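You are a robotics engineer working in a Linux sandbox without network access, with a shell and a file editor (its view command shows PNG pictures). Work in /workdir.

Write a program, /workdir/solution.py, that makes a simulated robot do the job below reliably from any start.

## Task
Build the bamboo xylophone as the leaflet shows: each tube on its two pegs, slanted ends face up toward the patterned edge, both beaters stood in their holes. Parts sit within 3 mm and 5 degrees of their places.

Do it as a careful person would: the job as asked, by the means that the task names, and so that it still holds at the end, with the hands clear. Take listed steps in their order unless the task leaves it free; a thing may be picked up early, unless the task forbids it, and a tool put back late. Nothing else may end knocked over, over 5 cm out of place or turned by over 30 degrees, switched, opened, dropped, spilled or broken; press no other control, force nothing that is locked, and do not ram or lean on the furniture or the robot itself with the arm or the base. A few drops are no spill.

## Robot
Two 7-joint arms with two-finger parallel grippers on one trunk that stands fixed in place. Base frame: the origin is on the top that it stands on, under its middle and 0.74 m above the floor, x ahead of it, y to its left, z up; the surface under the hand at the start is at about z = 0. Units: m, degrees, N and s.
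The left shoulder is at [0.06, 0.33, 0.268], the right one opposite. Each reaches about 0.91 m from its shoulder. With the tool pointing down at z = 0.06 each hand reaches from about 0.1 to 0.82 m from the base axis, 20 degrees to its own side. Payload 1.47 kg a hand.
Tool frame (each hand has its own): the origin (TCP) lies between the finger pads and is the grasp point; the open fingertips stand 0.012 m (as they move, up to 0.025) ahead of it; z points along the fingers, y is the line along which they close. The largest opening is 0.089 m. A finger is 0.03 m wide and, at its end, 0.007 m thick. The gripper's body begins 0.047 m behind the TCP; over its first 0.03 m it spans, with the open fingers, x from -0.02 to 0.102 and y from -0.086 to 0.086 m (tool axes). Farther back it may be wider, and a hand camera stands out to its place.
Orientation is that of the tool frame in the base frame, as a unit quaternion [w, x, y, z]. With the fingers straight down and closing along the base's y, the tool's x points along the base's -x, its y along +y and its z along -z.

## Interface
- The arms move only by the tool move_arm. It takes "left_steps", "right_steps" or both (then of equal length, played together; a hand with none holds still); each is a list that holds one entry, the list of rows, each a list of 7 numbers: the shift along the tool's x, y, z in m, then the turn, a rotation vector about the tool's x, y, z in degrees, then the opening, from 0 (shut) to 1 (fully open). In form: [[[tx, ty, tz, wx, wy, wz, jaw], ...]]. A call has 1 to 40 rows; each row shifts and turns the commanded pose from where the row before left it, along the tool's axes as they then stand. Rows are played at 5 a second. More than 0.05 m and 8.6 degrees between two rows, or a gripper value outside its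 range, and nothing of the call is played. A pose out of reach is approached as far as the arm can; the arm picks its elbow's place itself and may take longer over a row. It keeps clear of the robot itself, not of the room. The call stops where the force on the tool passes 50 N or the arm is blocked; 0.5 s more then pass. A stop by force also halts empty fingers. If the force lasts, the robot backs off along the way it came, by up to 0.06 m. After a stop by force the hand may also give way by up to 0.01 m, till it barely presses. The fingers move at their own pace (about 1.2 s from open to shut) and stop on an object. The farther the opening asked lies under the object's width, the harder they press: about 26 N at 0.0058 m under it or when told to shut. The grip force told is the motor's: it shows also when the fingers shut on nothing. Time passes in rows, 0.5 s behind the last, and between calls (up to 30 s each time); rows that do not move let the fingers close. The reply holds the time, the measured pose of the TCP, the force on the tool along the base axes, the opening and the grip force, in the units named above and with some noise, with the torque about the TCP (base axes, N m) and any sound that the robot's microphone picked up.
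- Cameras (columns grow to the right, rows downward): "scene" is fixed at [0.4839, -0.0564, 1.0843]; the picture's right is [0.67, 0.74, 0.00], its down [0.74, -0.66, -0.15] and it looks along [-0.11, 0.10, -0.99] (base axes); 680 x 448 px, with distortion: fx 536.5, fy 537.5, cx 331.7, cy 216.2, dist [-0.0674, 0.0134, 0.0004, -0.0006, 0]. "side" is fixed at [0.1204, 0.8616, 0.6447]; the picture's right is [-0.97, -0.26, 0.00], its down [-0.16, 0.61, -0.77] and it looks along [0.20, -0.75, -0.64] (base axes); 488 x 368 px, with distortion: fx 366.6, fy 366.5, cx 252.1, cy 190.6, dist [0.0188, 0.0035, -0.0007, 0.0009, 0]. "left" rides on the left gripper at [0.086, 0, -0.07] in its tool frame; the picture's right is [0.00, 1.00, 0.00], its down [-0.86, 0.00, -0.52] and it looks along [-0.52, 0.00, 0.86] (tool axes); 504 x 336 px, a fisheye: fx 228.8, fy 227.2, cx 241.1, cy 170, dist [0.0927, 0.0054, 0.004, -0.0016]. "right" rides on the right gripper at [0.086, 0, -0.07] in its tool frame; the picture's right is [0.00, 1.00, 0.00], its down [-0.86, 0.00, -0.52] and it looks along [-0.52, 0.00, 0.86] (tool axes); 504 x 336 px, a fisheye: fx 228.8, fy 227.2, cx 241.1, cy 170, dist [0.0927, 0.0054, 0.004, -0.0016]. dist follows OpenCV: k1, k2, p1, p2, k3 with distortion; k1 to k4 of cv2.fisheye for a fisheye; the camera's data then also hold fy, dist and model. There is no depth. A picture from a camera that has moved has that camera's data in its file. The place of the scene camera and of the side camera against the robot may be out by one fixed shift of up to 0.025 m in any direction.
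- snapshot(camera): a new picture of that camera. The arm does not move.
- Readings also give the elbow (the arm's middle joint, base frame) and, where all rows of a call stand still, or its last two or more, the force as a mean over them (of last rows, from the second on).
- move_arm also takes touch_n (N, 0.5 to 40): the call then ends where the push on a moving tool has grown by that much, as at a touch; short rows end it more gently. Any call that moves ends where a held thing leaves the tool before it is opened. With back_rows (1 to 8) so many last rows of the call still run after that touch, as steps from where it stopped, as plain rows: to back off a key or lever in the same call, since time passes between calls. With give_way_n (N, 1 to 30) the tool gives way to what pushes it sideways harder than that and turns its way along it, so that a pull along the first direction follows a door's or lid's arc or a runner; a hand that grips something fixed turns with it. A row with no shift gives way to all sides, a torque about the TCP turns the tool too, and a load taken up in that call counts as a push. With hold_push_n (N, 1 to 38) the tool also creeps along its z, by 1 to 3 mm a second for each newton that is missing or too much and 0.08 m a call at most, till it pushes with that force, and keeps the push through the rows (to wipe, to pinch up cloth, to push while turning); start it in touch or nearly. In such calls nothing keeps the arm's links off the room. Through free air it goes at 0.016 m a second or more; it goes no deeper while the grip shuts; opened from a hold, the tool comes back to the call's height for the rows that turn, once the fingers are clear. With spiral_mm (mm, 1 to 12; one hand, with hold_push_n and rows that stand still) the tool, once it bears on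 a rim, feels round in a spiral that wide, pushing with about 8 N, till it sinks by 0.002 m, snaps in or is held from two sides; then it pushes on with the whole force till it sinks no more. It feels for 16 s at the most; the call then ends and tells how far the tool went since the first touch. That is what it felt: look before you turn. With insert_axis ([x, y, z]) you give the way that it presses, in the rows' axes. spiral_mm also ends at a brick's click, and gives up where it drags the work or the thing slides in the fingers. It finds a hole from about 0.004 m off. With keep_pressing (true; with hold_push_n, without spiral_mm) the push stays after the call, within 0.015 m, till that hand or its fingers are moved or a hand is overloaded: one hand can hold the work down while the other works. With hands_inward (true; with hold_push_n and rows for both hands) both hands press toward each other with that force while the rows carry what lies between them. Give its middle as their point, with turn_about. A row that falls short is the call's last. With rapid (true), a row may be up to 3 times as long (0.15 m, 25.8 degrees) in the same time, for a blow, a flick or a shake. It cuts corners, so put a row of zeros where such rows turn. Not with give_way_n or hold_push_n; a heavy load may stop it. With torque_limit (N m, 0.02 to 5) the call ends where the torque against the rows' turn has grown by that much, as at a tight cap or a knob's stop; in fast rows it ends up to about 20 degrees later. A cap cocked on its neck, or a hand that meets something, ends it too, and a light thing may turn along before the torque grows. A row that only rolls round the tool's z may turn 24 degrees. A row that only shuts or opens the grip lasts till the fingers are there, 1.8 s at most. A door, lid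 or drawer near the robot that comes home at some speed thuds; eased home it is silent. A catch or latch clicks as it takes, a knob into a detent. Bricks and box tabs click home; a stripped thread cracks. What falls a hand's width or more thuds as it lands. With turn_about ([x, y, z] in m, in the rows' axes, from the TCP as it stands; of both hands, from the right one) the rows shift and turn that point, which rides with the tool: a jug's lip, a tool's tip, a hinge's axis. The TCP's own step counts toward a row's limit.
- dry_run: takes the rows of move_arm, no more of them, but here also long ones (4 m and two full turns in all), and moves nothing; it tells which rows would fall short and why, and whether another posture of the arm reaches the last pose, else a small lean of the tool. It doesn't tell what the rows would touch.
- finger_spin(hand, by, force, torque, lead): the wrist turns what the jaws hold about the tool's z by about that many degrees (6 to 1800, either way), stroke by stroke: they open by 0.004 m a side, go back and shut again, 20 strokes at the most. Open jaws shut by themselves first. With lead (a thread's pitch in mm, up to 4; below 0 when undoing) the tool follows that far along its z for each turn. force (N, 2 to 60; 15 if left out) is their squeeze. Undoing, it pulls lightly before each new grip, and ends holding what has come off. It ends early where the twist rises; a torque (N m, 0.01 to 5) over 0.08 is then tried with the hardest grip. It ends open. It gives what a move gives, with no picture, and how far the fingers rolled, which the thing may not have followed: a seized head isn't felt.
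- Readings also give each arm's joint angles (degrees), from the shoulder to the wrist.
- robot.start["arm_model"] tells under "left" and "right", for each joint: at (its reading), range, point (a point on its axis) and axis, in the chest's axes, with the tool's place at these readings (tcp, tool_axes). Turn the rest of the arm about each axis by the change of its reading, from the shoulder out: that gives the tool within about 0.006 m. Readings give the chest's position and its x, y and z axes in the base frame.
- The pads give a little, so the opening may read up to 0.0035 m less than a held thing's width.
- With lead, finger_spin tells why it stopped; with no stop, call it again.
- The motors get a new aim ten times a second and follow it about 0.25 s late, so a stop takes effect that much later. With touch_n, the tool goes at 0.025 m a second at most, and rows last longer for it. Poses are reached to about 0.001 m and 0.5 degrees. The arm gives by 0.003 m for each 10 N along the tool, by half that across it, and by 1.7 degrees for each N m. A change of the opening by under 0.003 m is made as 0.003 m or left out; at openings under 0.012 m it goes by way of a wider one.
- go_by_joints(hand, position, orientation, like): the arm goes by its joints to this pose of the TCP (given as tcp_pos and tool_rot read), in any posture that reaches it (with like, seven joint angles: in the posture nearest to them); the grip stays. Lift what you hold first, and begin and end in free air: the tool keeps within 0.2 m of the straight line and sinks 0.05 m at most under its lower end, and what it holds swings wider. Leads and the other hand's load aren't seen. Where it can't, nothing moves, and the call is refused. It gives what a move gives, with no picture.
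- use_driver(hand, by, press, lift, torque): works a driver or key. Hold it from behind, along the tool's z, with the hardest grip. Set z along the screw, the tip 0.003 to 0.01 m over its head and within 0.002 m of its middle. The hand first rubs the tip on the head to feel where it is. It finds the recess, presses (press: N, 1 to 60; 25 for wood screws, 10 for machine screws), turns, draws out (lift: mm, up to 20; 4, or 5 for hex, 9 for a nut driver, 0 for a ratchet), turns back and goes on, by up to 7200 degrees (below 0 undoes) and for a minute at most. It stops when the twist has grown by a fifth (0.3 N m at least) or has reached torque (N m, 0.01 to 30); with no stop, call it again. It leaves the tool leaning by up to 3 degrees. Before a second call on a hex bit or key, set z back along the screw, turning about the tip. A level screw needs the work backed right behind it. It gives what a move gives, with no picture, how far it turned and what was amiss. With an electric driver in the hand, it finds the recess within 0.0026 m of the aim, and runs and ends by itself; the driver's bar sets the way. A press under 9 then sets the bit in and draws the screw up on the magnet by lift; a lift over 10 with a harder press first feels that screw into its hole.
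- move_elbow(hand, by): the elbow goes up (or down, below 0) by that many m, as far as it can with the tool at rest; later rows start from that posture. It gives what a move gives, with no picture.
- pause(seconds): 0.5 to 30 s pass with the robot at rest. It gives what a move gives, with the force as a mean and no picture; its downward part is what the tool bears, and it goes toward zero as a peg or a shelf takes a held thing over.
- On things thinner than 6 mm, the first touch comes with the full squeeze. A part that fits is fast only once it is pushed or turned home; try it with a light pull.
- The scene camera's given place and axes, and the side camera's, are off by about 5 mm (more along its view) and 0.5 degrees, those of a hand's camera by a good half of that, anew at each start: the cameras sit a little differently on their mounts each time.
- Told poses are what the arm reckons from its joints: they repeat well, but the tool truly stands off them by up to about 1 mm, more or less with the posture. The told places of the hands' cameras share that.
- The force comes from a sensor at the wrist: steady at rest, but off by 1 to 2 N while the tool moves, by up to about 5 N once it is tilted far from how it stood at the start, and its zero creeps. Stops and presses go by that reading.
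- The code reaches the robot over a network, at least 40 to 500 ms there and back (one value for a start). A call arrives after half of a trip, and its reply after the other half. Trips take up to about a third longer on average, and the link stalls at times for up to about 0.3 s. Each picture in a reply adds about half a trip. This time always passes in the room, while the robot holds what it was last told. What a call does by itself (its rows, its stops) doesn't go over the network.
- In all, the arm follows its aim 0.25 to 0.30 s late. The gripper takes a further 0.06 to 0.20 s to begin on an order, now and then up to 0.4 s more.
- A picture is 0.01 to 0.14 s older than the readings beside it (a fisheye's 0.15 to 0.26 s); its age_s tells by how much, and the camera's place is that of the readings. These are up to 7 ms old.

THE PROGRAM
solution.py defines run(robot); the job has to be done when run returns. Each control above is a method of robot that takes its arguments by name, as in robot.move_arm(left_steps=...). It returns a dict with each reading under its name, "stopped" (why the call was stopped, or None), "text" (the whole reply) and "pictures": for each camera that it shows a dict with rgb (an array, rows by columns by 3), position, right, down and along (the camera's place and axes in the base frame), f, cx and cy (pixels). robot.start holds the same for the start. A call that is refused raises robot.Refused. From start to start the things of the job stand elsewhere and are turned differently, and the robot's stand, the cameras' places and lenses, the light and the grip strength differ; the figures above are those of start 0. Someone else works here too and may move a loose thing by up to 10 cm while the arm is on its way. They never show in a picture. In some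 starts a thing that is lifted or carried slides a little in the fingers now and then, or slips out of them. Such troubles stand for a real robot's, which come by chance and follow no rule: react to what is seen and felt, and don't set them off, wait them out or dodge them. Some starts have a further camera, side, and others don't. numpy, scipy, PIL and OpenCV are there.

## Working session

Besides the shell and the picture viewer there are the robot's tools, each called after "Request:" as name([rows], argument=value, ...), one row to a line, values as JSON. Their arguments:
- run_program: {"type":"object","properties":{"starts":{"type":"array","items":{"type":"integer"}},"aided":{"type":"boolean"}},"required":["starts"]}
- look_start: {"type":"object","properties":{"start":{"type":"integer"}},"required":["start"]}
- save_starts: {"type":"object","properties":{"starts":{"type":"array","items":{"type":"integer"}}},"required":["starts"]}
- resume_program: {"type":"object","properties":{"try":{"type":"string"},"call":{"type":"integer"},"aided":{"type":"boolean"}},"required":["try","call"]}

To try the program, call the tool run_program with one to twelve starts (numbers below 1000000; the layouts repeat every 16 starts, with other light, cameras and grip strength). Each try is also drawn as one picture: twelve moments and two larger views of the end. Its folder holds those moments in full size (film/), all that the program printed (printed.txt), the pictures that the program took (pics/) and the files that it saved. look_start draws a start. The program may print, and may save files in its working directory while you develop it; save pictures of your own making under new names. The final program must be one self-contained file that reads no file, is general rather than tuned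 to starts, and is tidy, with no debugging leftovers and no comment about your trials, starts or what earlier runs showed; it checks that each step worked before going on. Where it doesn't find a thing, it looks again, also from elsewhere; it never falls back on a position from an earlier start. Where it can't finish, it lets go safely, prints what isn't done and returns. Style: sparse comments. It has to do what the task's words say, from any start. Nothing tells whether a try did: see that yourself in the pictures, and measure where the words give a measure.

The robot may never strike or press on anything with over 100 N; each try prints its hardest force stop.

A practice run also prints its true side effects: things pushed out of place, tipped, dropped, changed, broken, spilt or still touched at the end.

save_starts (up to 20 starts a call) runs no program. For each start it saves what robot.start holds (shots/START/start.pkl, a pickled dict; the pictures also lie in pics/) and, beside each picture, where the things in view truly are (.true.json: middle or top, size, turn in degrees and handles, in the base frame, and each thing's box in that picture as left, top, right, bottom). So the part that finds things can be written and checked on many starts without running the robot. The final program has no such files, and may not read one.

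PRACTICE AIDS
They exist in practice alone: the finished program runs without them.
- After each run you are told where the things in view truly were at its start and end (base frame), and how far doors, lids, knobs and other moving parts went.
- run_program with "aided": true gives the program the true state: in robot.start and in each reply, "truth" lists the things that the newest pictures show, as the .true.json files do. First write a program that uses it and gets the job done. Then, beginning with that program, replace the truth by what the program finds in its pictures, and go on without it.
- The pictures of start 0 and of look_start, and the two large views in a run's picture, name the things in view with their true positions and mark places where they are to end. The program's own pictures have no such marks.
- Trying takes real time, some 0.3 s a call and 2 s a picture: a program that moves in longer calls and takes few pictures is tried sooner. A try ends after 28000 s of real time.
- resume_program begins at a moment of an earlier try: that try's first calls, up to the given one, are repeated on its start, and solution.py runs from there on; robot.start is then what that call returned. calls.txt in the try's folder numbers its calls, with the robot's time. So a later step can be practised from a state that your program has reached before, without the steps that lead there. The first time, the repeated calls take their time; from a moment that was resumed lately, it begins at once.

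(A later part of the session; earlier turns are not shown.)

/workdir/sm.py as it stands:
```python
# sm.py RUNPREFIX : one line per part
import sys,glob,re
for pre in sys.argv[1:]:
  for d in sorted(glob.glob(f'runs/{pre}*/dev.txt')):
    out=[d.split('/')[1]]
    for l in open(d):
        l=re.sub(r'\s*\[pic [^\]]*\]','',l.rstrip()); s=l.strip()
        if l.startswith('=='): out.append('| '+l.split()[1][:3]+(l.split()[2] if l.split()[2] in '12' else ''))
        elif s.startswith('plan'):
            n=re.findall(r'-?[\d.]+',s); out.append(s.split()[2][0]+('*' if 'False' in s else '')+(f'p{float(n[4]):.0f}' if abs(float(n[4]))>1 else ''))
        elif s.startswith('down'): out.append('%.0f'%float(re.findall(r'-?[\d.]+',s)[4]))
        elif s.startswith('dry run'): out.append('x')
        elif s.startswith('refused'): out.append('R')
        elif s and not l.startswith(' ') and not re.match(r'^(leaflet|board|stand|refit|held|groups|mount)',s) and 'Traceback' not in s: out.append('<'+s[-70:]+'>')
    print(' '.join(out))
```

Request:
run_program(starts=[108,109,110,111,112,113,114,115,116,117,118,120], aided=false)

```text
start 108: the program ran to its end; ended at 1205 s after 757 calls; force stops 0; side effects: none; picture: runs/050_start108/film.png
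truly, at the start (base frame, m): xylophone board middle [0.454, 0.092, 0.009], turned -164.0 degrees; trestle middle [0.334, -0.221, 0.07], turned -97.0 degrees; beater middle [0.35, -0.097, 0.063], turned -97.0 degrees; trestle middle [0.382, -0.227, 0.07], turned -97.0 degrees; beater middle [0.397, -0.103, 0.063], turned -97.0 degrees; pink banded bamboo tube middle [0.244, 0.331, 0.009], turned 110.0 degrees; purple banded bamboo tube middle [0.146, 0.016, 0.009], turned -52.0 degrees; blue banded bamboo tube middle [0.2, 0.183, 0.009], turned -29.0 degrees; teal banded bamboo tube middle [0.302, 0.566, 0.009], turned -128.0 degrees; green banded bamboo tube middle [0.137, -0.14, 0.009], turned -58.0 degrees; yellow banded bamboo tube middle [0.352, 0.252, 0.009], turned -95.0 degrees; orange banded bamboo tube middle [0.272, 0.472, 0.009], turned -90.0 degrees; red banded bamboo tube middle [0.289, 0.414, 0.009], turned 76.0 degrees; lantern leaflet middle [0.551, -0.28, 0.133], turned 90.0 degrees; trestle stand middle [0.359, -0.21, 0.009], turned -97.0 degrees; grooved post middle [0.715, 0.275, 0.073], turned 90.0 degrees
truly, at the end (base frame, m): xylophone board middle [0.454, 0.092, 0.009], turned -164.0 degrees; trestle middle [0.442, 0.13, 0.07], turned -171.0 degrees; beater middle [0.583, 0.105, 0.063], turned -74.0 degrees; trestle middle [0.464, 0.054, 0.07], turned -157.0 degrees; beater middle [0.569, 0.152, 0.063], turned -29.0 degrees; pink banded bamboo tube middle [0.549, 0.12, 0.066], turned -164.0 degrees; purple banded bamboo tube middle [0.521, 0.111, 0.074], turned -164.0 degrees; blue banded bamboo tube middle [0.494, 0.104, 0.082], turned -164.0 degrees; teal banded bamboo tube middle [0.468, 0.096, 0.09], turned -164.0 degrees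; green banded bamboo tube middle [0.441, 0.088, 0.098], turned -164.0 degrees; yellow banded bamboo tube middle [0.414, 0.081, 0.106], turned -164.0 degrees; orange banded bamboo tube middle [0.387, 0.072, 0.114], turned -164.0 degrees; red banded bamboo tube middle [0.359, 0.066, 0.122], turned -164.0 degrees
the beater 2 leans
the beater 2 leans
the beater 2 is not where it was; looking again
the beater 2 was not found; looking again
The xylophone is built.
cpu 113 pics 171

start 109: the program ran to its end; ended at 1134 s after 642 calls; force stops 0; side effects: none; picture: runs/050_start109/film.png
truly, at the start (base frame, m): xylophone board middle [0.382, 0.105, 0.009], turned -96.0 degrees; trestle middle [0.341, -0.251, 0.07], turned -78.0 degrees; beater middle [0.317, -0.129, 0.063], turned -78.0 degrees; trestle middle [0.388, -0.241, 0.07], turned -78.0 degrees; beater middle [0.364, -0.119, 0.063], turned -78.0 degrees; pink banded bamboo tube middle [0.253, 0.431, 0.009], turned -85.0 degrees; purple banded bamboo tube middle [0.183, 0.151, 0.009], turned 51.0 degrees; blue banded bamboo tube middle [0.33, 0.329, 0.009], turned -90.0 degrees; teal banded bamboo tube middle [0.331, 0.602, 0.009], turned -85.0 degrees; green banded bamboo tube middle [0.208, -0.141, 0.009], turned 2.0 degrees; yellow banded bamboo tube middle [0.309, 0.293, 0.009], turned -90.0 degrees; orange banded bamboo tube middle [0.299, 0.503, 0.009], turned -83.0 degrees; red banded bamboo tube middle [0.318, 0.373, 0.009], turned -95.0 degrees; xylophone leaflet middle [0.559, 0.48, 0.133], turned -90.0 degrees; trestle stand middle [0.362, -0.233, 0.009], turned -78.0 degrees; lantern leaflet middle [0.551, -0.28, 0.133], turned 90.0 degrees
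truly, at the end (base frame, m): xylophone board middle [0.381, 0.106, 0.009], turned -96.0 degrees; trestle middle [0.342, 0.109, 0.07], turned -103.0 degrees; beater middle [0.42, 0.231, 0.063], turned -51.0 degrees; trestle middle [0.421, 0.101, 0.07], turned -89.0 degrees; beater middle [0.369, 0.235, 0.063], turned -51.0 degrees; pink banded bamboo tube middle [0.392, 0.203, 0.066], turned -95.0 degrees; purple banded bamboo tube middle [0.389, 0.176, 0.074], turned -96.0 degrees; blue banded bamboo tube middle [0.386, 0.148, 0.082], turned -96.0 degrees; teal banded bamboo tube middle [0.383, 0.121, 0.09], turned -96.0 degrees; green banded bamboo tube middle [0.38, 0.092, 0.098], turned -96.0 degrees; yellow banded bamboo tube middle [0.378, 0.065, 0.106], turned -96.0 degrees; orange banded bamboo tube middle [0.375, 0.037, 0.114], turned -96.0 degrees; red banded bamboo tube middle [0.372, 0.009, 0.122], turned -96.0 degrees
the beater 1 leans
the beater 2 leans
the beater 2 leans
The xylophone is built.
cpu 78 pics 142

start 110: the program ran to its end; ended at 768 s after 571 calls; force stops 0; side effects: none; picture: runs/050_start110/film.png
truly, at the start (base frame, m): xylophone board middle [0.306, 0.231, 0.009], turned 175.0 degrees; trestle middle [0.326, -0.026, 0.07], turned -98.0 degrees; beater middle [0.345, 0.097, 0.063], turned -98.0 degrees; trestle middle [0.373, -0.033, 0.07], turned -98.0 degrees; beater middle [0.392, 0.09, 0.063], turned -98.0 degrees; pink banded bamboo tube middle [0.294, 0.57, 0.009], turned -102.0 degrees; purple banded bamboo tube middle [0.118, 0.009, 0.009], turned 130.0 degrees; blue banded bamboo tube middle [0.288, 0.427, 0.009], turned -99.0 degrees; teal banded bamboo tube middle [0.23, 0.675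, 0.009], turned 35.0 degrees; green banded bamboo tube middle [0.189, -0.175, 0.009], turned -14.0 degrees; yellow banded bamboo tube middle [0.262, 0.376, 0.009], turned -85.0 degrees; orange banded bamboo tube middle [0.131, 0.506, 0.009], turned -68.0 degrees; red banded bamboo tube middle [0.335, 0.486, 0.009], turned -87.0 degrees; trestle stand middle [0.351, -0.016, 0.009], turned -98.0 degrees; xylophone leaflet middle [0.554, 0.563, 0.133], turned -92.0 degrees; lantern leaflet middle [0.551, -0.18, 0.133], turned 90.0 degrees
truly, at the end (base frame, m): xylophone board middle [0.306, 0.231, 0.009], turned 175.0 degrees; trestle middle [0.309, 0.27, 0.07], turned 168.0 degrees; beater middle [0.435, 0.245, 0.063], turned -50.0 degrees; trestle middle [0.302, 0.191, 0.07], turned -178.0 degrees; beater middle [0.431, 0.196, 0.063], turned -95.0 degrees; pink banded bamboo tube middle [0.405, 0.222, 0.066], turned 175.0 degrees; purple banded bamboo tube middle [0.377, 0.225, 0.074], turned 175.0 degrees; blue banded bamboo tube middle [0.349, 0.227, 0.082], turned 175.0 degrees; teal banded bamboo tube middle [0.321, 0.23, 0.09], turned 175.0 degrees; green banded bamboo tube middle [0.293, 0.232, 0.098], turned 175.0 degrees; yellow banded bamboo tube middle [0.265, 0.234, 0.106], turned 175.0 degrees; orange banded bamboo tube middle [0.237, 0.236, 0.114], turned 175.0 degrees; red banded bamboo tube middle [0.21, 0.238, 0.122], turned 175.0 degrees
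The xylophone is built.
cpu 79 pics 130

start 111: the program ran to its end; ended at 1095 s after 623 calls; force stops 0; side effects: none; picture: runs/050_start111/film.png
truly, at the start (base frame, m): xylophone board middle [0.298, 0.049, 0.009], turned -2.0 degrees; trestle middle [0.364, -0.325, 0.07], turned -92.0 degrees; beater middle [0.37, -0.201, 0.063], turned -92.0 degrees; trestle middle [0.412, -0.327, 0.07], turned -92.0 degrees; beater middle [0.418, -0.202, 0.063], turned -92.0 degrees; pink banded bamboo tube middle [0.327, 0.356, 0.009], turned -73.0 degrees; purple banded bamboo tube middle [0.195, -0.244, 0.009], turned 178.0 degrees; blue banded bamboo tube middle [0.318, 0.236, 0.009], turned -86.0 degrees; teal banded bamboo tube middle [0.338, 0.48, 0.009], turned 12.0 degrees; green banded bamboo tube middle [0.356, -0.123, 0.009], turned 73.0 degrees; yellow banded bamboo tube middle [0.362, 0.188, 0.009], turned -86.0 degrees; orange banded bamboo tube middle [0.41, 0.444, 0.009], turned -1.0 degrees; red banded bamboo tube middle [0.284, 0.287, 0.009], turned -90.0 degrees; trestle stand middle [0.389, -0.313, 0.009], turned -92.0 degrees; lantern leaflet middle [0.551, -0.38, 0.133], turned 90.0 degrees; grooved post middle [0.715, 0.175, 0.073], turned 90.0 degrees
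truly, at the end (base frame, m): xylophone board middle [0.298, 0.049, 0.009], turned -2.0 degrees; trestle middle [0.301, 0.088, 0.07], turned 5.0 degrees; beater middle [0.171, 0.077, 0.063], turned -47.0 degrees; trestle middle [0.298, 0.009, 0.07], turned -9.0 degrees; beater middle [0.17, 0.027, 0.063], turned -46.0 degrees; pink banded bamboo tube middle [0.2, 0.053, 0.066], turned -2.0 degrees; purple banded bamboo tube middle [0.227, 0.051, 0.074], turned -2.0 degrees; blue banded bamboo tube middle [0.255, 0.051, 0.082], turned -2.0 degrees; teal banded bamboo tube middle [0.284, 0.049, 0.09], turned -2.0 degrees; green banded bamboo tube middle [0.311, 0.048, 0.098], turned -2.0 degrees; yellow banded bamboo tube middle [0.34, 0.048, 0.106], turned -2.0 degrees; orange banded bamboo tube middle [0.367, 0.046, 0.114], turned -2.0 degrees; red banded bamboo tube middle [0.395, 0.045, 0.122], turned -2.0 degrees
the pink tube is not where it was; looking again
the beater 1 leans
The xylophone is built.
cpu 79 pics 138

start 112: the program ran to its end; ended at 839 s after 585 calls; force stops 0; side effects: none; picture: runs/050_start112/film.png
truly, at the start (base frame, m): xylophone board middle [0.464, -0.017, 0.009], turned -174.0 degrees; trestle middle [0.354, -0.297, 0.07], turned -86.0 degrees; beater middle [0.347, -0.172, 0.063], turned -86.0 degrees; trestle middle [0.402, -0.293, 0.07], turned -86.0 degrees; beater middle [0.395, -0.169, 0.063], turned -86.0 degrees; pink banded bamboo tube middle [0.368, 0.17, 0.009], turned 101.0 degrees; purple banded bamboo tube middle [0.216, -0.312, 0.009], turned 117.0 degrees; blue banded bamboo tube middle [0.171, 0.168, 0.009], turned -79.0 degrees; teal banded bamboo tube middle [0.29,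 0.495, 0.009], turned -128.0 degrees; green banded bamboo tube middle [0.226, -0.169, 0.009], turned -143.0 degrees; yellow banded bamboo tube middle [0.166, -0.011, 0.009], turned -128.0 degrees; orange banded bamboo tube middle [0.313, 0.368, 0.009], turned -98.0 degrees; red banded bamboo tube middle [0.319, 0.316, 0.009], turned -87.0 degrees; trestle stand middle [0.377, -0.282, 0.009], turned -86.0 degrees; lantern leaflet middle [0.551, -0.38, 0.133], turned 90.0 degrees; xylophone leaflet middle [0.558, 0.371, 0.133], turned -93.0 degrees
truly, at the end (base frame, m): xylophone board middle [0.465, -0.017, 0.009], turned -174.0 degrees; trestle middle [0.459, 0.023, 0.07], turned 179.0 degrees; beater middle [0.589, 0.022, 0.063], turned -84.0 degrees; trestle middle [0.467, -0.056, 0.07], turned -167.0 degrees; beater middle [0.594, -0.027, 0.063], turned -84.0 degrees; pink banded bamboo tube middle [0.562, -0.007, 0.066], turned -175.0 degrees; purple banded bamboo tube middle [0.535, -0.009, 0.074], turned -174.0 degrees; blue banded bamboo tube middle [0.506, -0.013, 0.082], turned -174.0 degrees; teal banded bamboo tube middle [0.479, -0.016, 0.09], turned -174.0 degrees; green banded bamboo tube middle [0.45, -0.018, 0.098], turned -174.0 degrees; yellow banded bamboo tube middle [0.423, -0.021, 0.106], turned -174.0 degrees; orange banded bamboo tube middle [0.395, -0.024, 0.114], turned -174.0 degrees; red banded bamboo tube middle [0.367, -0.027, 0.122], turned -174.0 degrees
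the beater 1 leans
the beater 1 leans
The xylophone is built.
cpu 71 pics 128

start 113: the program ran to its end; ended at 889 s after 582 calls; force stops 0; side effects: none; picture: runs/050_start113/film.png
truly, at the start (base frame, m): xylophone board middle [0.294, 0.071, 0.009], turned -168.0 degrees; trestle middle [0.333, -0.249, 0.07], turned -91.0 degrees; beater middle [0.337, -0.125, 0.063], turned -91.0 degrees; trestle middle [0.381, -0.251, 0.07], turned -91.0 degrees; beater middle [0.385, -0.126, 0.063], turned -91.0 degrees; pink banded bamboo tube middle [0.223, 0.576, 0.009], turned -109.0 degrees; purple banded bamboo tube middle [0.202, -0.208, 0.009], turned 152.0 degrees; blue banded bamboo tube middle [0.257, 0.286, 0.009], turned -96.0 degrees; teal banded bamboo tube middle [0.29, 0.483, 0.009], turned -91.0 degrees; green banded bamboo tube middle [0.074, -0.149, 0.009], turned 131.0 degrees; yellow banded bamboo tube middle [0.292, 0.222, 0.009], turned -85.0 degrees; orange banded bamboo tube middle [0.273, 0.403, 0.009], turned -99.0 degrees; red banded bamboo tube middle [0.295, 0.336, 0.009], turned -95.0 degrees; trestle stand middle [0.357, -0.237, 0.009], turned -91.0 degrees; grooved post middle [0.715, 0.225, 0.073], turned 90.0 degrees; grooved post middle [0.715, 0.265, 0.073], turned 90.0 degrees
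truly, at the end (base frame, m): xylophone board middle [0.294, 0.071, 0.009], turned -168.0 degrees; trestle middle [0.285, 0.109, 0.07], turned -174.0 degrees; beater middle [0.412, 0.123, 0.063], turned -53.0 degrees; trestle middle [0.301, 0.032, 0.07], turned -161.0 degrees; beater middle [0.424, 0.074, 0.063], turned -77.0 degrees; pink banded bamboo tube middle [0.391, 0.092, 0.066], turned -168.0 degrees; purple banded bamboo tube middle [0.363, 0.086, 0.074], turned -168.0 degrees; blue banded bamboo tube middle [0.335, 0.079, 0.082], turned -168.0 degrees; teal banded bamboo tube middle [0.308, 0.074, 0.09], turned -167.0 degrees; green banded bamboo tube middle [0.281, 0.068, 0.098], turned -168.0 degrees; yellow banded bamboo tube middle [0.254, 0.062, 0.106], turned -168.0 degrees; orange banded bamboo tube middle [0.227, 0.056, 0.114], turned -168.0 degrees; red banded bamboo tube middle [0.199, 0.05, 0.122], turned -168.0 degrees
The xylophone is built.
cpu 77 pics 127

start 114: the program ran to its end; ended at 815 s after 558 calls; force stops 0; side effects: none; picture: runs/050_start114/film.png
truly, at the start (base frame, m): xylophone board middle [0.437, -0.004, 0.009], turned 23.0 degrees; trestle middle [0.348, -0.346, 0.07], turned -79.0 degrees; beater middle [0.326, -0.223, 0.063], turned -79.0 degrees; trestle middle [0.395, -0.337, 0.07], turned -79.0 degrees; beater middle [0.373, -0.214, 0.063], turned -79.0 degrees; pink banded bamboo tube middle [0.264, 0.336, 0.009], turned -90.0 degrees; purple banded bamboo tube middle [0.145, -0.162, 0.009], turned 172.0 degrees; blue banded bamboo tube middle [0.173, 0.168, 0.009], turned -98.0 degrees; teal banded bamboo tube middle [0.236, 0.506, 0.009], turned -42.0 degrees; green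 banded bamboo tube middle [0.252, -0.307, 0.009], turned -172.0 degrees; yellow banded bamboo tube middle [0.186, 0.006, 0.009], turned -53.0 degrees; orange banded bamboo tube middle [0.315, 0.394, 0.009], turned -85.0 degrees; red banded bamboo tube middle [0.327, 0.279, 0.009], turned -88.0 degrees; xylophone leaflet middle [0.556, 0.366, 0.133], turned -87.0 degrees; grooved post middle [0.715, 0.175, 0.073], turned 90.0 degrees; grooved post middle [0.715, 0.215, 0.073], turned 90.0 degrees
truly, at the end (base frame, m): xylophone board middle [0.437, -0.005, 0.009], turned 23.0 degrees; trestle middle [0.423, 0.032, 0.07], turned 30.0 degrees; beater middle [0.31, -0.033, 0.063], turned -46.0 degrees; trestle middle [0.455, -0.041, 0.07], turned 17.0 degrees; beater middle [0.331, -0.079, 0.063], turned -67.0 degrees; pink banded bamboo tube middle [0.349, -0.043, 0.066], turned 23.0 degrees; purple banded bamboo tube middle [0.374, -0.032, 0.074], turned 23.0 degrees; blue banded bamboo tube middle [0.4, -0.022, 0.082], turned 24.0 degrees; teal banded bamboo tube middle [0.425, -0.01, 0.09], turned 23.0 degrees; green banded bamboo tube middle [0.451, 0.001, 0.098], turned 23.0 degrees; yellow banded bamboo tube middle [0.476, 0.012, 0.106], turned 24.0 degrees; orange banded bamboo tube middle [0.502, 0.023, 0.114], turned 24.0 degrees; red banded bamboo tube middle [0.528, 0.034, 0.122], turned 24.0 degrees
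the beater 2 leans
The xylophone is built.
cpu 73 pics 123

start 115: the program ran to its end; ended at 811 s after 507 calls; force stops 0; side effects: none; picture: runs/050_start115/film.png
truly, at the start (base frame, m): xylophone board middle [0.257, 0.079, 0.009], turned 164.0 degrees; trestle middle [0.329, -0.235, 0.07], turned -88.0 degrees; beater middle [0.326, -0.111, 0.063], turned -88.0 degrees; trestle middle [0.377, -0.234, 0.07], turned -88.0 degrees; beater middle [0.374, -0.109, 0.063], turned -88.0 degrees; pink banded bamboo tube middle [0.387, 0.403, 0.009], turned -75.0 degrees; purple banded bamboo tube middle [0.102, -0.178, 0.009], turned 27.0 degrees; blue banded bamboo tube middle [0.517, 0.078, 0.009], turned -124.0 degrees; teal banded bamboo tube middle [0.203, 0.577, 0.009], turned 109.0 degrees; green banded bamboo tube middle [0.275, -0.21, 0.009], turned 177.0 degrees; yellow banded bamboo tube middle [0.338, 0.311, 0.009], turned -111.0 degrees; orange banded bamboo tube middle [0.269, 0.459, 0.009], turned -90.0 degrees; red banded bamboo tube middle [0.246, 0.509, 0.009], turned -92.0 degrees; lantern leaflet middle [0.551, -0.28, 0.133], turned 90.0 degrees; trestle stand middle [0.352, -0.221, 0.009], turned -88.0 degrees; grooved post middle [0.715, 0.275, 0.073], turned 90.0 degrees
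truly, at the end (base frame, m): xylophone board middle [0.257, 0.079, 0.009], turned 164.0 degrees; trestle middle [0.267, 0.117, 0.07], turned 158.0 degrees; beater middle [0.373, 0.02, 0.063], turned -60.0 degrees; trestle middle [0.246, 0.041, 0.07], turned 171.0 degrees; beater middle [0.387, 0.069, 0.063], turned -61.0 degrees; pink banded bamboo tube middle [0.351, 0.052, 0.066], turned 165.0 degrees; purple banded bamboo tube middle [0.324, 0.059, 0.074], turned 164.0 degrees; blue banded bamboo tube middle [0.298, 0.068, 0.082], turned 165.0 degrees; teal banded bamboo tube middle [0.272, 0.074, 0.09], turned 165.0 degrees; green banded bamboo tube middle [0.245, 0.082, 0.098], turned 165.0 degrees; yellow banded bamboo tube middle [0.217, 0.09, 0.106], turned 165.0 degrees; orange banded bamboo tube middle [0.191, 0.096, 0.114], turned 165.0 degrees; red banded bamboo tube middle [0.163, 0.104, 0.122], turned 165.0 degrees
The xylophone is built.
cpu 69 pics 112

start 116: the program ran to its end; ended at 894 s after 597 calls; force stops 0; side effects: none; picture: runs/050_start116/film.png
truly, at the start (base frame, m): xylophone board middle [0.439, -0.217, 0.009], turned -21.0 degrees; trestle middle [0.345, -0.519, 0.07], turned -90.0 degrees; beater middle [0.346, -0.394, 0.063], turned -90.0 degrees; trestle middle [0.393, -0.519, 0.07], turned -90.0 degrees; beater middle [0.394, -0.394, 0.063], turned -90.0 degrees; pink banded bamboo tube middle [0.314, 0.089, 0.009], turned -97.0 degrees; purple banded bamboo tube middle [0.114, -0.481, 0.009], turned 107.0 degrees; blue banded bamboo tube middle [0.169, -0.171, 0.009], turned -81.0 degrees; teal banded bamboo tube middle [0.132, 0.115, 0.009], turned 77.0 degrees; green banded bamboo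 tube middle [0.2, -0.62, 0.009], turned -162.0 degrees; yellow banded bamboo tube middle [0.138, -0.09, 0.009], turned 69.0 degrees; orange banded bamboo tube middle [0.232, 0.315, 0.009], turned 123.0 degrees; red banded bamboo tube middle [0.194, 0.018, 0.009], turned 97.0 degrees; xylophone leaflet middle [0.556, 0.161, 0.133], turned -88.0 degrees; grooved post middle [0.715, -0.025, 0.073], turned 90.0 degrees; grooved post middle [0.715, 0.015, 0.073], turned 90.0 degrees
truly, at the end (base frame, m): xylophone board middle [0.438, -0.218, 0.009], turned -20.0 degrees; trestle middle [0.454, -0.181, 0.07], turned -14.0 degrees; beater middle [0.328, -0.15, 0.063], turned -20.0 degrees; trestle middle [0.426, -0.255, 0.07], turned -27.0 degrees; beater middle [0.31, -0.197, 0.063], turned -66.0 degrees; pink banded bamboo tube middle [0.347, -0.183, 0.066], turned -20.0 degrees; purple banded bamboo tube middle [0.372, -0.193, 0.074], turned -21.0 degrees; blue banded bamboo tube middle [0.4, -0.202, 0.082], turned -20.0 degrees; teal banded bamboo tube middle [0.426, -0.212, 0.09], turned -21.0 degrees; green banded bamboo tube middle [0.452, -0.222, 0.098], turned -21.0 degrees; yellow banded bamboo tube middle [0.477, -0.232, 0.106], turned -20.0 degrees; orange banded bamboo tube middle [0.504, -0.241, 0.114], turned -20.0 degrees; red banded bamboo tube middle [0.531, -0.251, 0.122], turned -21.0 degrees
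the beater 2 leans
the beater 2 leans
The xylophone is built.
cpu 70 pics 131

start 117: the program ran to its end; ended at 804 s after 548 calls; force stops 0; side effects: none; picture: runs/050_start117/film.png
truly, at the start (base frame, m): xylophone board middle [0.434, -0.011, 0.009], turned 174.0 degrees; trestle middle [0.311, -0.285, 0.07], turned -111.0 degrees; beater middle [0.357, -0.17, 0.063], turned -111.0 degrees; trestle middle [0.356, -0.303, 0.07], turned -111.0 degrees; beater middle [0.402, -0.187, 0.063], turned -111.0 degrees; pink banded bamboo tube middle [0.29, 0.327, 0.009], turned -98.0 degrees; purple banded bamboo tube middle [0.105, -0.234, 0.009], turned -71.0 degrees; blue banded bamboo tube middle [0.328, 0.221, 0.009], turned -91.0 degrees; teal banded bamboo tube middle [0.274, 0.45, 0.009], turned -102.0 degrees; green banded bamboo tube middle [0.128, -0.029, 0.009], turned 138.0 degrees; yellow banded bamboo tube middle [0.237, 0.16, 0.009], turned -107.0 degrees; orange banded bamboo tube middle [0.311, 0.391, 0.009], turned -90.0 degrees; red banded bamboo tube middle [0.335, 0.277, 0.009], turned -90.0 degrees; trestle stand middle [0.339, -0.281, 0.009], turned -111.0 degrees; lantern leaflet middle [0.551, -0.38, 0.133], turned 90.0 degrees; xylophone leaflet middle [0.553, 0.374, 0.133], turned -92.0 degrees
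truly, at the end (base frame, m): xylophone board middle [0.434, -0.011, 0.009], turned 174.0 degrees; trestle middle [0.438, 0.028, 0.07], turned 167.0 degrees; beater middle [0.559, -0.049, 0.063], turned -96.0 degrees; trestle middle [0.429, -0.051, 0.07], turned -180.0 degrees; beater middle [0.563, 0.0, 0.063], turned -51.0 degrees; pink banded bamboo tube middle [0.532, -0.022, 0.066], turned 174.0 degrees; purple banded bamboo tube middle [0.504, -0.02, 0.074], turned 174.0 degrees; blue banded bamboo tube middle [0.477, -0.015, 0.082], turned 174.0 degrees; teal banded bamboo tube middle [0.449, -0.013, 0.09], turned 174.0 degrees; green banded bamboo tube middle [0.421, -0.01, 0.098], turned 174.0 degrees; yellow banded bamboo tube middle [0.394, -0.006, 0.106], turned 174.0 degrees; orange banded bamboo tube middle [0.365, -0.004, 0.114], turned 174.0 degrees; red banded bamboo tube middle [0.337, 0.0, 0.122], turned 174.0 degrees
the beater 2 leans
The xylophone is built.
cpu 76 pics 120

start 118: the program ran to its end; ended at 992 s after 603 calls; force stops 0; side effects: none; picture: runs/050_start118/film.png
truly, at the start (base frame, m): xylophone board middle [0.377, 0.101, 0.009], turned -82.0 degrees; trestle middle [0.356, -0.26, 0.07], turned -84.0 degrees; beater middle [0.344, -0.136, 0.063], turned -84.0 degrees; trestle middle [0.404, -0.255, 0.07], turned -84.0 degrees; beater middle [0.392, -0.131, 0.063], turned -84.0 degrees; pink banded bamboo tube middle [0.209, 0.291, 0.009], turned -54.0 degrees; purple banded bamboo tube middle [0.194, -0.027, 0.009], turned 24.0 degrees; blue banded bamboo tube middle [0.539, 0.035, 0.009], turned 158.0 degrees; teal banded bamboo tube middle [0.198, 0.568, 0.009], turned -62.0 degrees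; green banded bamboo tube middle [0.113, -0.175, 0.009], turned 101.0 degrees; yellow banded bamboo tube middle [0.168, 0.137, 0.009], turned 11.0 degrees; orange banded bamboo tube middle [0.355, 0.449, 0.009], turned -74.0 degrees; red banded bamboo tube middle [0.284, 0.37, 0.009], turned -87.0 degrees; lantern leaflet middle [0.551, -0.28, 0.133], turned 90.0 degrees; trestle stand middle [0.378, -0.244, 0.009], turned -84.0 degrees; xylophone leaflet middle [0.559, 0.48, 0.133], turned -90.0 degrees
truly, at the end (base frame, m): xylophone board middle [0.377, 0.101, 0.009], turned -82.0 degrees; trestle middle [0.338, 0.094, 0.07], turned -89.0 degrees; beater middle [0.383, 0.23, 0.063], turned -37.0 degrees; trestle middle [0.417, 0.106, 0.07], turned -75.0 degrees; beater middle [0.334, 0.224, 0.063], turned -58.0 degrees; pink banded bamboo tube middle [0.364, 0.199, 0.066], turned -82.0 degrees; purple banded bamboo tube middle [0.368, 0.171, 0.074], turned -82.0 degrees; blue banded bamboo tube middle [0.372, 0.143, 0.082], turned -82.0 degrees; teal banded bamboo tube middle [0.376, 0.116, 0.09], turned -82.0 degrees; green banded bamboo tube middle [0.379, 0.088, 0.098], turned -82.0 degrees; yellow banded bamboo tube middle [0.384, 0.061, 0.106], turned -82.0 degrees; orange banded bamboo tube middle [0.387, 0.033, 0.114], turned -82.0 degrees; red banded bamboo tube middle [0.392, 0.005, 0.122], turned -82.0 degrees
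the purple tube is not where it was; looking again
The xylophone is built.
cpu 82 pics 135

start 120: the program ran to its end; ended at 916 s after 527 calls; force stops 0; side effects: none; picture: runs/050_start120/film.png
truly, at the start (base frame, m): xylophone board middle [0.42, 0.11, 0.009], turned 91.0 degrees; trestle middle [0.365, -0.261, 0.07], turned -88.0 degrees; beater middle [0.363, -0.137, 0.063], turned -88.0 degrees; trestle middle [0.413, -0.26, 0.07], turned -88.0 degrees; beater middle [0.411, -0.135, 0.063], turned -88.0 degrees; pink banded bamboo tube middle [0.197, 0.474, 0.009], turned 74.0 degrees; purple banded bamboo tube middle [0.219, -0.046, 0.009], turned -3.0 degrees; blue banded bamboo tube middle [0.295, 0.311, 0.009], turned -110.0 degrees; teal banded bamboo tube middle [0.312, 0.533, 0.009], turned -93.0 degrees; green banded bamboo tube middle [0.192, -0.194, 0.009], turned -68.0 degrees; yellow banded bamboo tube middle [0.147, 0.174, 0.009], turned 33.0 degrees; orange banded bamboo tube middle [0.346, 0.608, 0.009], turned 75.0 degrees; red banded bamboo tube middle [0.319, 0.385, 0.009], turned -99.0 degrees; lantern leaflet middle [0.551, -0.28, 0.133], turned 90.0 degrees; trestle stand middle [0.389, -0.247, 0.009], turned -88.0 degrees; xylophone leaflet middle [0.559, 0.48, 0.133], turned -90.0 degrees
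truly, at the end (base frame, m): xylophone board middle [0.42, 0.11, 0.009], turned 91.0 degrees; trestle middle [0.46, 0.112, 0.07], turned 84.0 degrees; beater middle [0.447, -0.017, 0.063], turned -45.0 degrees; trestle middle [0.38, 0.111, 0.07], turned 97.0 degrees; beater middle [0.397, -0.017, 0.063], turned -90.0 degrees; pink banded bamboo tube middle [0.421, 0.012, 0.066], turned 90.0 degrees; purple banded bamboo tube middle [0.421, 0.039, 0.074], turned 91.0 degrees; blue banded bamboo tube middle [0.42, 0.067, 0.082], turned 91.0 degrees; teal banded bamboo tube middle [0.42, 0.095, 0.09], turned 91.0 degrees; green banded bamboo tube middle [0.42, 0.123, 0.098], turned 91.0 degrees; yellow banded bamboo tube middle [0.42, 0.151, 0.106], turned 91.0 degrees; orange banded bamboo tube middle [0.419, 0.179, 0.114], turned 91.0 degrees; red banded bamboo tube middle [0.42, 0.207, 0.122], turned 91.0 degrees
The xylophone is built.
cpu 70 pics 115
```

```bash
cd /workdir; python3 sm.py 050 | cut -c1-420
```

```text
050_start108 | tre1 r 10 1 | tre2 r 0 | pin r x lp-15 0 | pur r 0 | blu r 0 | tea l 0 | gre l -0 | yel l -0 | ora l 0 | red lp15 20 0 | bea1 l -0 | bea2 l -0 <the beater 2 leans> | bea2 l -0 <the beater 2 leans> | bea2 l <the beater 2 is not where it was; looking again> | bea2 <the beater 2 was not found; looking again> <The xylophone is built.>
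050_start109 | tre1 r 1 | tre2 r 1 | pin lp15 19 19 -1 | pur r -0 | blu rp-15 0 | tea l -0 | gre l -0 | yel r -0 | ora l -0 | red l -0 | bea1 l 0 <the beater 1 leans> | bea1 l 0 | bea2 l -0 <the beater 2 leans> | bea2 l 0 <the beater 2 leans> | bea2 l -0 <The xylophone is built.>
050_start110 | tre1 r 1 | tre2 r 1 | pin l -1 | pur l 1 | blu lp15 0 | tea l 16 16 -1 | gre l x lp-15 -0 | yel lp15 -0 | ora lp30 16 19 16 19 -1 | red lp15 -0 | bea1 l 0 | bea2 l 0 <The xylophone is built.>
050_start111 | tre1 r 0 | tre2 r 1 | pin l <the pink tube is not where it was; looking again> | pin lp15 0 | pur lp15 1 | blu r 0 | tea l 0 | gre l 0 | yel r 0 | ora l 1 | red r 1 | bea1 rp15 1 <the beater 1 leans> | bea1 r 0 | bea2 r 0 <The xylophone is built.>
050_start112 R | tre1 r 1 | tre2 r 1 | pin r 1 | pur lp15 1 | blu r 0 | tea l 0 | gre l 1 | yel l 1 | ora l 1 | red r 0 | bea1 r 1 <the beater 1 leans> | bea1 r -0 <the beater 1 leans> | bea1 r 0 | bea2 r 0 <The xylophone is built.>
050_start113 | tre1 r 1 | tre2 r 1 | pin l 1 | pur l 1 | blu r 0 | tea l <the teal tube slipped out; looking again> | tea l 0 | gre l 0 | yel r 0 | ora lp15 -0 | red r x lp15 -0 | bea1 l 0 | bea2 l 0 <The xylophone is built.>
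050_start114 | tre1 r 1 | tre2 r 13 1 | pin r 0 | pur l 1 | blu r 0 | tea lp15 0 | gre l 0 | yel l 0 | ora l 0 | red r 0 | bea1 r 1 | bea2 r -0 <the beater 2 leans> | bea2 r 0 <The xylophone is built.>
050_start115 | tre1 r 1 | tre2 r 0 | pin l -1 | pur l 1 | blu l -0 | tea l 1 | gre l 0 | yel l 0 | ora lp15 -0 | red l 0 | bea1 l 0 | bea2 l 0 <The xylophone is built.>
050_start116 | tre1 r 0 | tre2 r 1 | pin r -0 | pur rp30 0 | blu l 0 | tea r 1 | gre r 0 | yel l 1 | ora r x r 0 | red r 0 | bea1 r 0 | bea2 r -1 <the beater 2 leans> | bea2 r -0 <the beater 2 leans> | bea2 r 12 -0 <The xylophone is built.>
050_start117 | tre1 r 1 | tre2 l 1 | pin r -1 | pur lp15 -0 | blu l 0 | tea lp15 0 | gre l 0 | yel r -0 | ora l -0 | red l 0 | bea1 l 0 | bea2 l 0 <the beater 2 leans> | bea2 l 0 <The xylophone is built.>
050_start118 | tre1 r 1 | tre2 r 1 | pin rp15 x lp30 19 20 -0 | pur l <the purple tube is not where it was; looking again> | pur r -0 | blu l 0 | tea l 0 | gre l 0 | yel r 0 | ora l 0 | red lp15 -0 | bea1 l -0 | bea2 l 14 -0 <The xylophone is built.>
050_start120 | tre1 r 1 | tre2 r 1 | pin lp30 21 1 | pur l 1 | blu r x lp15 -0 | tea l 0 | gre l 0 | yel r -0 | ora l -0 | red l -0 | bea1 l 0 | bea2 l 0 <The xylophone is built.>
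```

```bash
cd /workdir && ls && wc -l p?_*.py && cat mk.sh && grep -n "beater" runs/050_start108/dev.txt | cut -c1-220 | tail -60
```

```text
b1.py
b2.py
b3.py
b4.py
bak
c1.py
cg.sh
devlib.py
dv.py
e1.py
e10.py
e11.py
e12.py
e13.py
e14.py
e15.py
e16.py
e17.py
e18.py
e19.py
e2.py
e20.py
e21.py
e22.py
e23.py
e24.py
e25.py
e26.py
e27.py
e28.py
e29.py
e3.py
e30.py
e31.py
e32.py
e33.py
e4.py
e40.py
e41.py
e42.py
e43.py
e44.py
e45.py
e46.py
e5.py
e50.py
e51.py
e52.py
e53.py
e54.py
e55.py
e56.py
e57.py
e58.py
e59.py
e6.py
e60.py
e61.py
e62.py
e63.py
e64.py
e65.py
e66.py
e67.py
e68.py
e7.py
e8.py
e9.py
ed.py
ed1.py
fit0.py
fix5r.npy
fix5r2.npy
geo.py
hs.py
hv.py
kin.py
l1.py
lay.py
lf0.py
lf1.py
lf2.py
lf3.py
lf4.py
lf5.py
lf6.py
lf7.py
lg.sh
mk.sh
mkstate.py
os_.py
p1_geom.py
p2_vision.py
p3_motion.py
p4_job.py
p4_old.py
p5_dev.py
pics
pt.py
pv.py
roll.pkl
rs.py
runs
sab.py
sab.sh
shots
sm.py
solution.py
start0
sv.py
t1.py
t10.py
t11.py
t12.py
t13.py
t14.py
t15.py
t2.py
t3.py
t4.py
t5.py
t6.py
t7.py
t8.py
t9.py
truth.py
v
zm.py
   284 p1_geom.py
   388 p2_vision.py
   271 p3_motion.py
   838 p4_job.py
   434 p4_old.py
    72 p5_dev.py
  2287 total
#!/bin/bash
# mk.sh: dev build; mk.sh final: clean build
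cd /workdir
if [ "$1" = final ]; then cat p1_geom.py p2_vision.py p3_motion.py p4_job.py | grep -v '#D$' > solution.py
else cat p1_geom.py p2_vision.py p3_motion.py p4_job.py p5_dev.py > solution.py; fi
python3 -c "import ast;ast.parse(open('solution.py').read())"
243:== beater 1 438.4 691.2
246:   [pic 96 c440 t=705]   check beater 1 [ 0.    0.   -0.   -0.02  1.06 -1.74] [0.67 0.89 0.   0.89] [ 2.82 -2.21 -0.06]
247:   [pic 97 c443 t=709]   check beater 1 [-0.   -0.   -0.   -0.   -0.01  0.06] [0.67 0.89 0.   0.89] [-0.1   0.03  0.  ]
270:   check beater 1 [ 0.    0.   -0.   -0.   -0.29 -0.02] [0.67 0.89 0.   0.89] [-0.43  0.29 -0.  ]
271:== beater 2 438.4 745.1
274:   [pic 104 c477 t=757]   check beater 2 [ 0.   -0.   -0.   -0.   -0.12  0.58] [0.67 0.89 0.   0.89] [-0.98  0.33 -0.01]
275:   [pic 105 c480 t=762]   check beater 2 [-0.   -0.   -0.    0.    0.02  0.12] [0.67 0.89 0.   0.89] [-0.21 -0.02 -0.  ]
298:   check beater 2 [-0.    0.   -0.    0.02 -1.92 -1.42] [0.67 0.89 0.   0.89] [ 1.47  3.92 -0.09]
299:the beater 2 leans
300:== beater 2 438.4 797.3
304:   [pic 112 c514 t=809]   check beater 2 [ 0.    0.    0.    0.   -0.4  -0.29] [0.67 0.89 0.   0.89] [ 0.31  0.82 -0.04]
305:   [pic 113 c517 t=813]   check beater 2 [0.   0.   0.   0.   0.11 0.02] [0.67 0.89 0.   0.89] [ 0.02 -0.2   0.01]
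328:   check beater 2 [ 0.    0.    0.    0.01 -1.86 -0.59] [0.67 0.89 0.   0.89] [ 0.1   3.43 -0.06]
340:   check beater 1 [ 0.    0.    0.   -0.    0.19 -0.49] [0.77 0.91 0.   0.91] [ 0.71  0.59 -0.  ]
341:   check beater 2 [-0.   -0.   -0.   -0.46 -7.43  9.32] [0.4 0.6 0.  0.6] [-19.13   8.02  -2.17]
342:the beater 2 leans
343:== beater 2 872.8 887.7
346:   [pic 126 c573 t=899]   check beater 2 [ 0.    0.    0.    0.01 -1.26 -0.23] [0.67 0.15 0.   0.15] [-0.19  2.23 -0.24]
347:the beater 2 is not where it was; looking again
359:   check beater 1 [ 0.    0.    0.    0.   -0.21 -0.46] [0.57 0.67 0.   0.67] [ 0.06  0.88 -0.  ]
360:   candidates beater 2 [(np.float64(0.44), array([596.25, -64.77, -19.92,   9.16,  59.89, -53.02])), (np.float64(0.41), array([ 147.29, -772.79,   31.4 , -135.91,  -27.03,  -74.07])), (np.float64(0.39), array([497.05
361:   [pic 135 c606 t=957]   [pic 136 c609 t=961]   [pic 137 c615 t=971]   [pic 138 c618 t=975]   located beater 2 0.7 [511.72  39.04 108.29 -34.19  42.76 -68.09] tilt 74 [0.08 0.19 0.08 0.17]
362:   [pic 139 c625 t=990]   [pic 140 c628 t=994]   [pic 141 c634 t=1003]   [pic 142 c637 t=1007]   located beater 2 0.46 [ 292.09 -896.66  127.1    55.92  -13.13  -86.46] tilt 87 [0.02 0.07 0.04 0.06]
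363:   [pic 143 c644 t=1021]   [pic 144 c647 t=1025]   [pic 145 c653 t=1034]   [pic 146 c656 t=1038]   located beater 2 0.62 [ 580.35  184.57  197.33  -95.07  -43.8  -175.25] tilt 136 [0.08 0.52 0.04 0.43]
364:   [pic 147 c662 t=1052]   [pic 148 c665 t=1055]   [pic 149 c671 t=1064]   [pic 150 c674 t=1067]   located beater 2 0.58 [526.59  90.76 173.3   84.09 -10.04 158.7 ] tilt 157 [0.27 0.31 0.33 0.33]
365:== beater 2 1015.6 1066.9
366:the beater 2 was not found; looking again
378:   check beater 1 [ 0.    0.    0.   -0.    0.09 -0.43] [0.88 0.86 0.   0.86] [ 0.5   0.58 -0.  ]
379:   candidates beater 2 [(np.float64(0.47), array([ 566.31,  137.73,  205.48, -168.01,   31.82,  129.29])), (np.float64(0.47), array([561.87, -47.01,   3.89, 148.85, -58.38,  77.92])), (np.float64(0.44), array([ 580.8
380:   [pic 159 c706 t=1123]   [pic 160 c709 t=1127]   [pic 161 c715 t=1135]   [pic 162 c718 t=1138]   located beater 2 0.79 [538.74  31.35 -41.   121.73   8.71  26.96] tilt 28 [0.   0.51 0.   0.51]
381:   [pic 163 c724 t=1148]   [pic 164 c727 t=1152]   [pic 165 c733 t=1161]   [pic 166 c736 t=1165]   located beater 2 0.74 [ 562.78   18.81  248.49  -81.74   -1.37 -152.05] tilt 152 [0.04 0.1  0.27 0.13]
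382:   [pic 167 c742 t=1178]   [pic 168 c745 t=1182]   [pic 169 c751 t=1191]   [pic 170 c754 t=1195]   located beater 2 0.83 [475.56  85.12  84.07 -71.35  25.88 -73.08] tilt 75 [0.28 0.74 0.27 0.69]
383:   check beater 2 [ 0.   -0.    0.   -0.   -0.35  1.31] [0.83 0.92 0.   0.92] [-0.05  2.38 -0.03]
```

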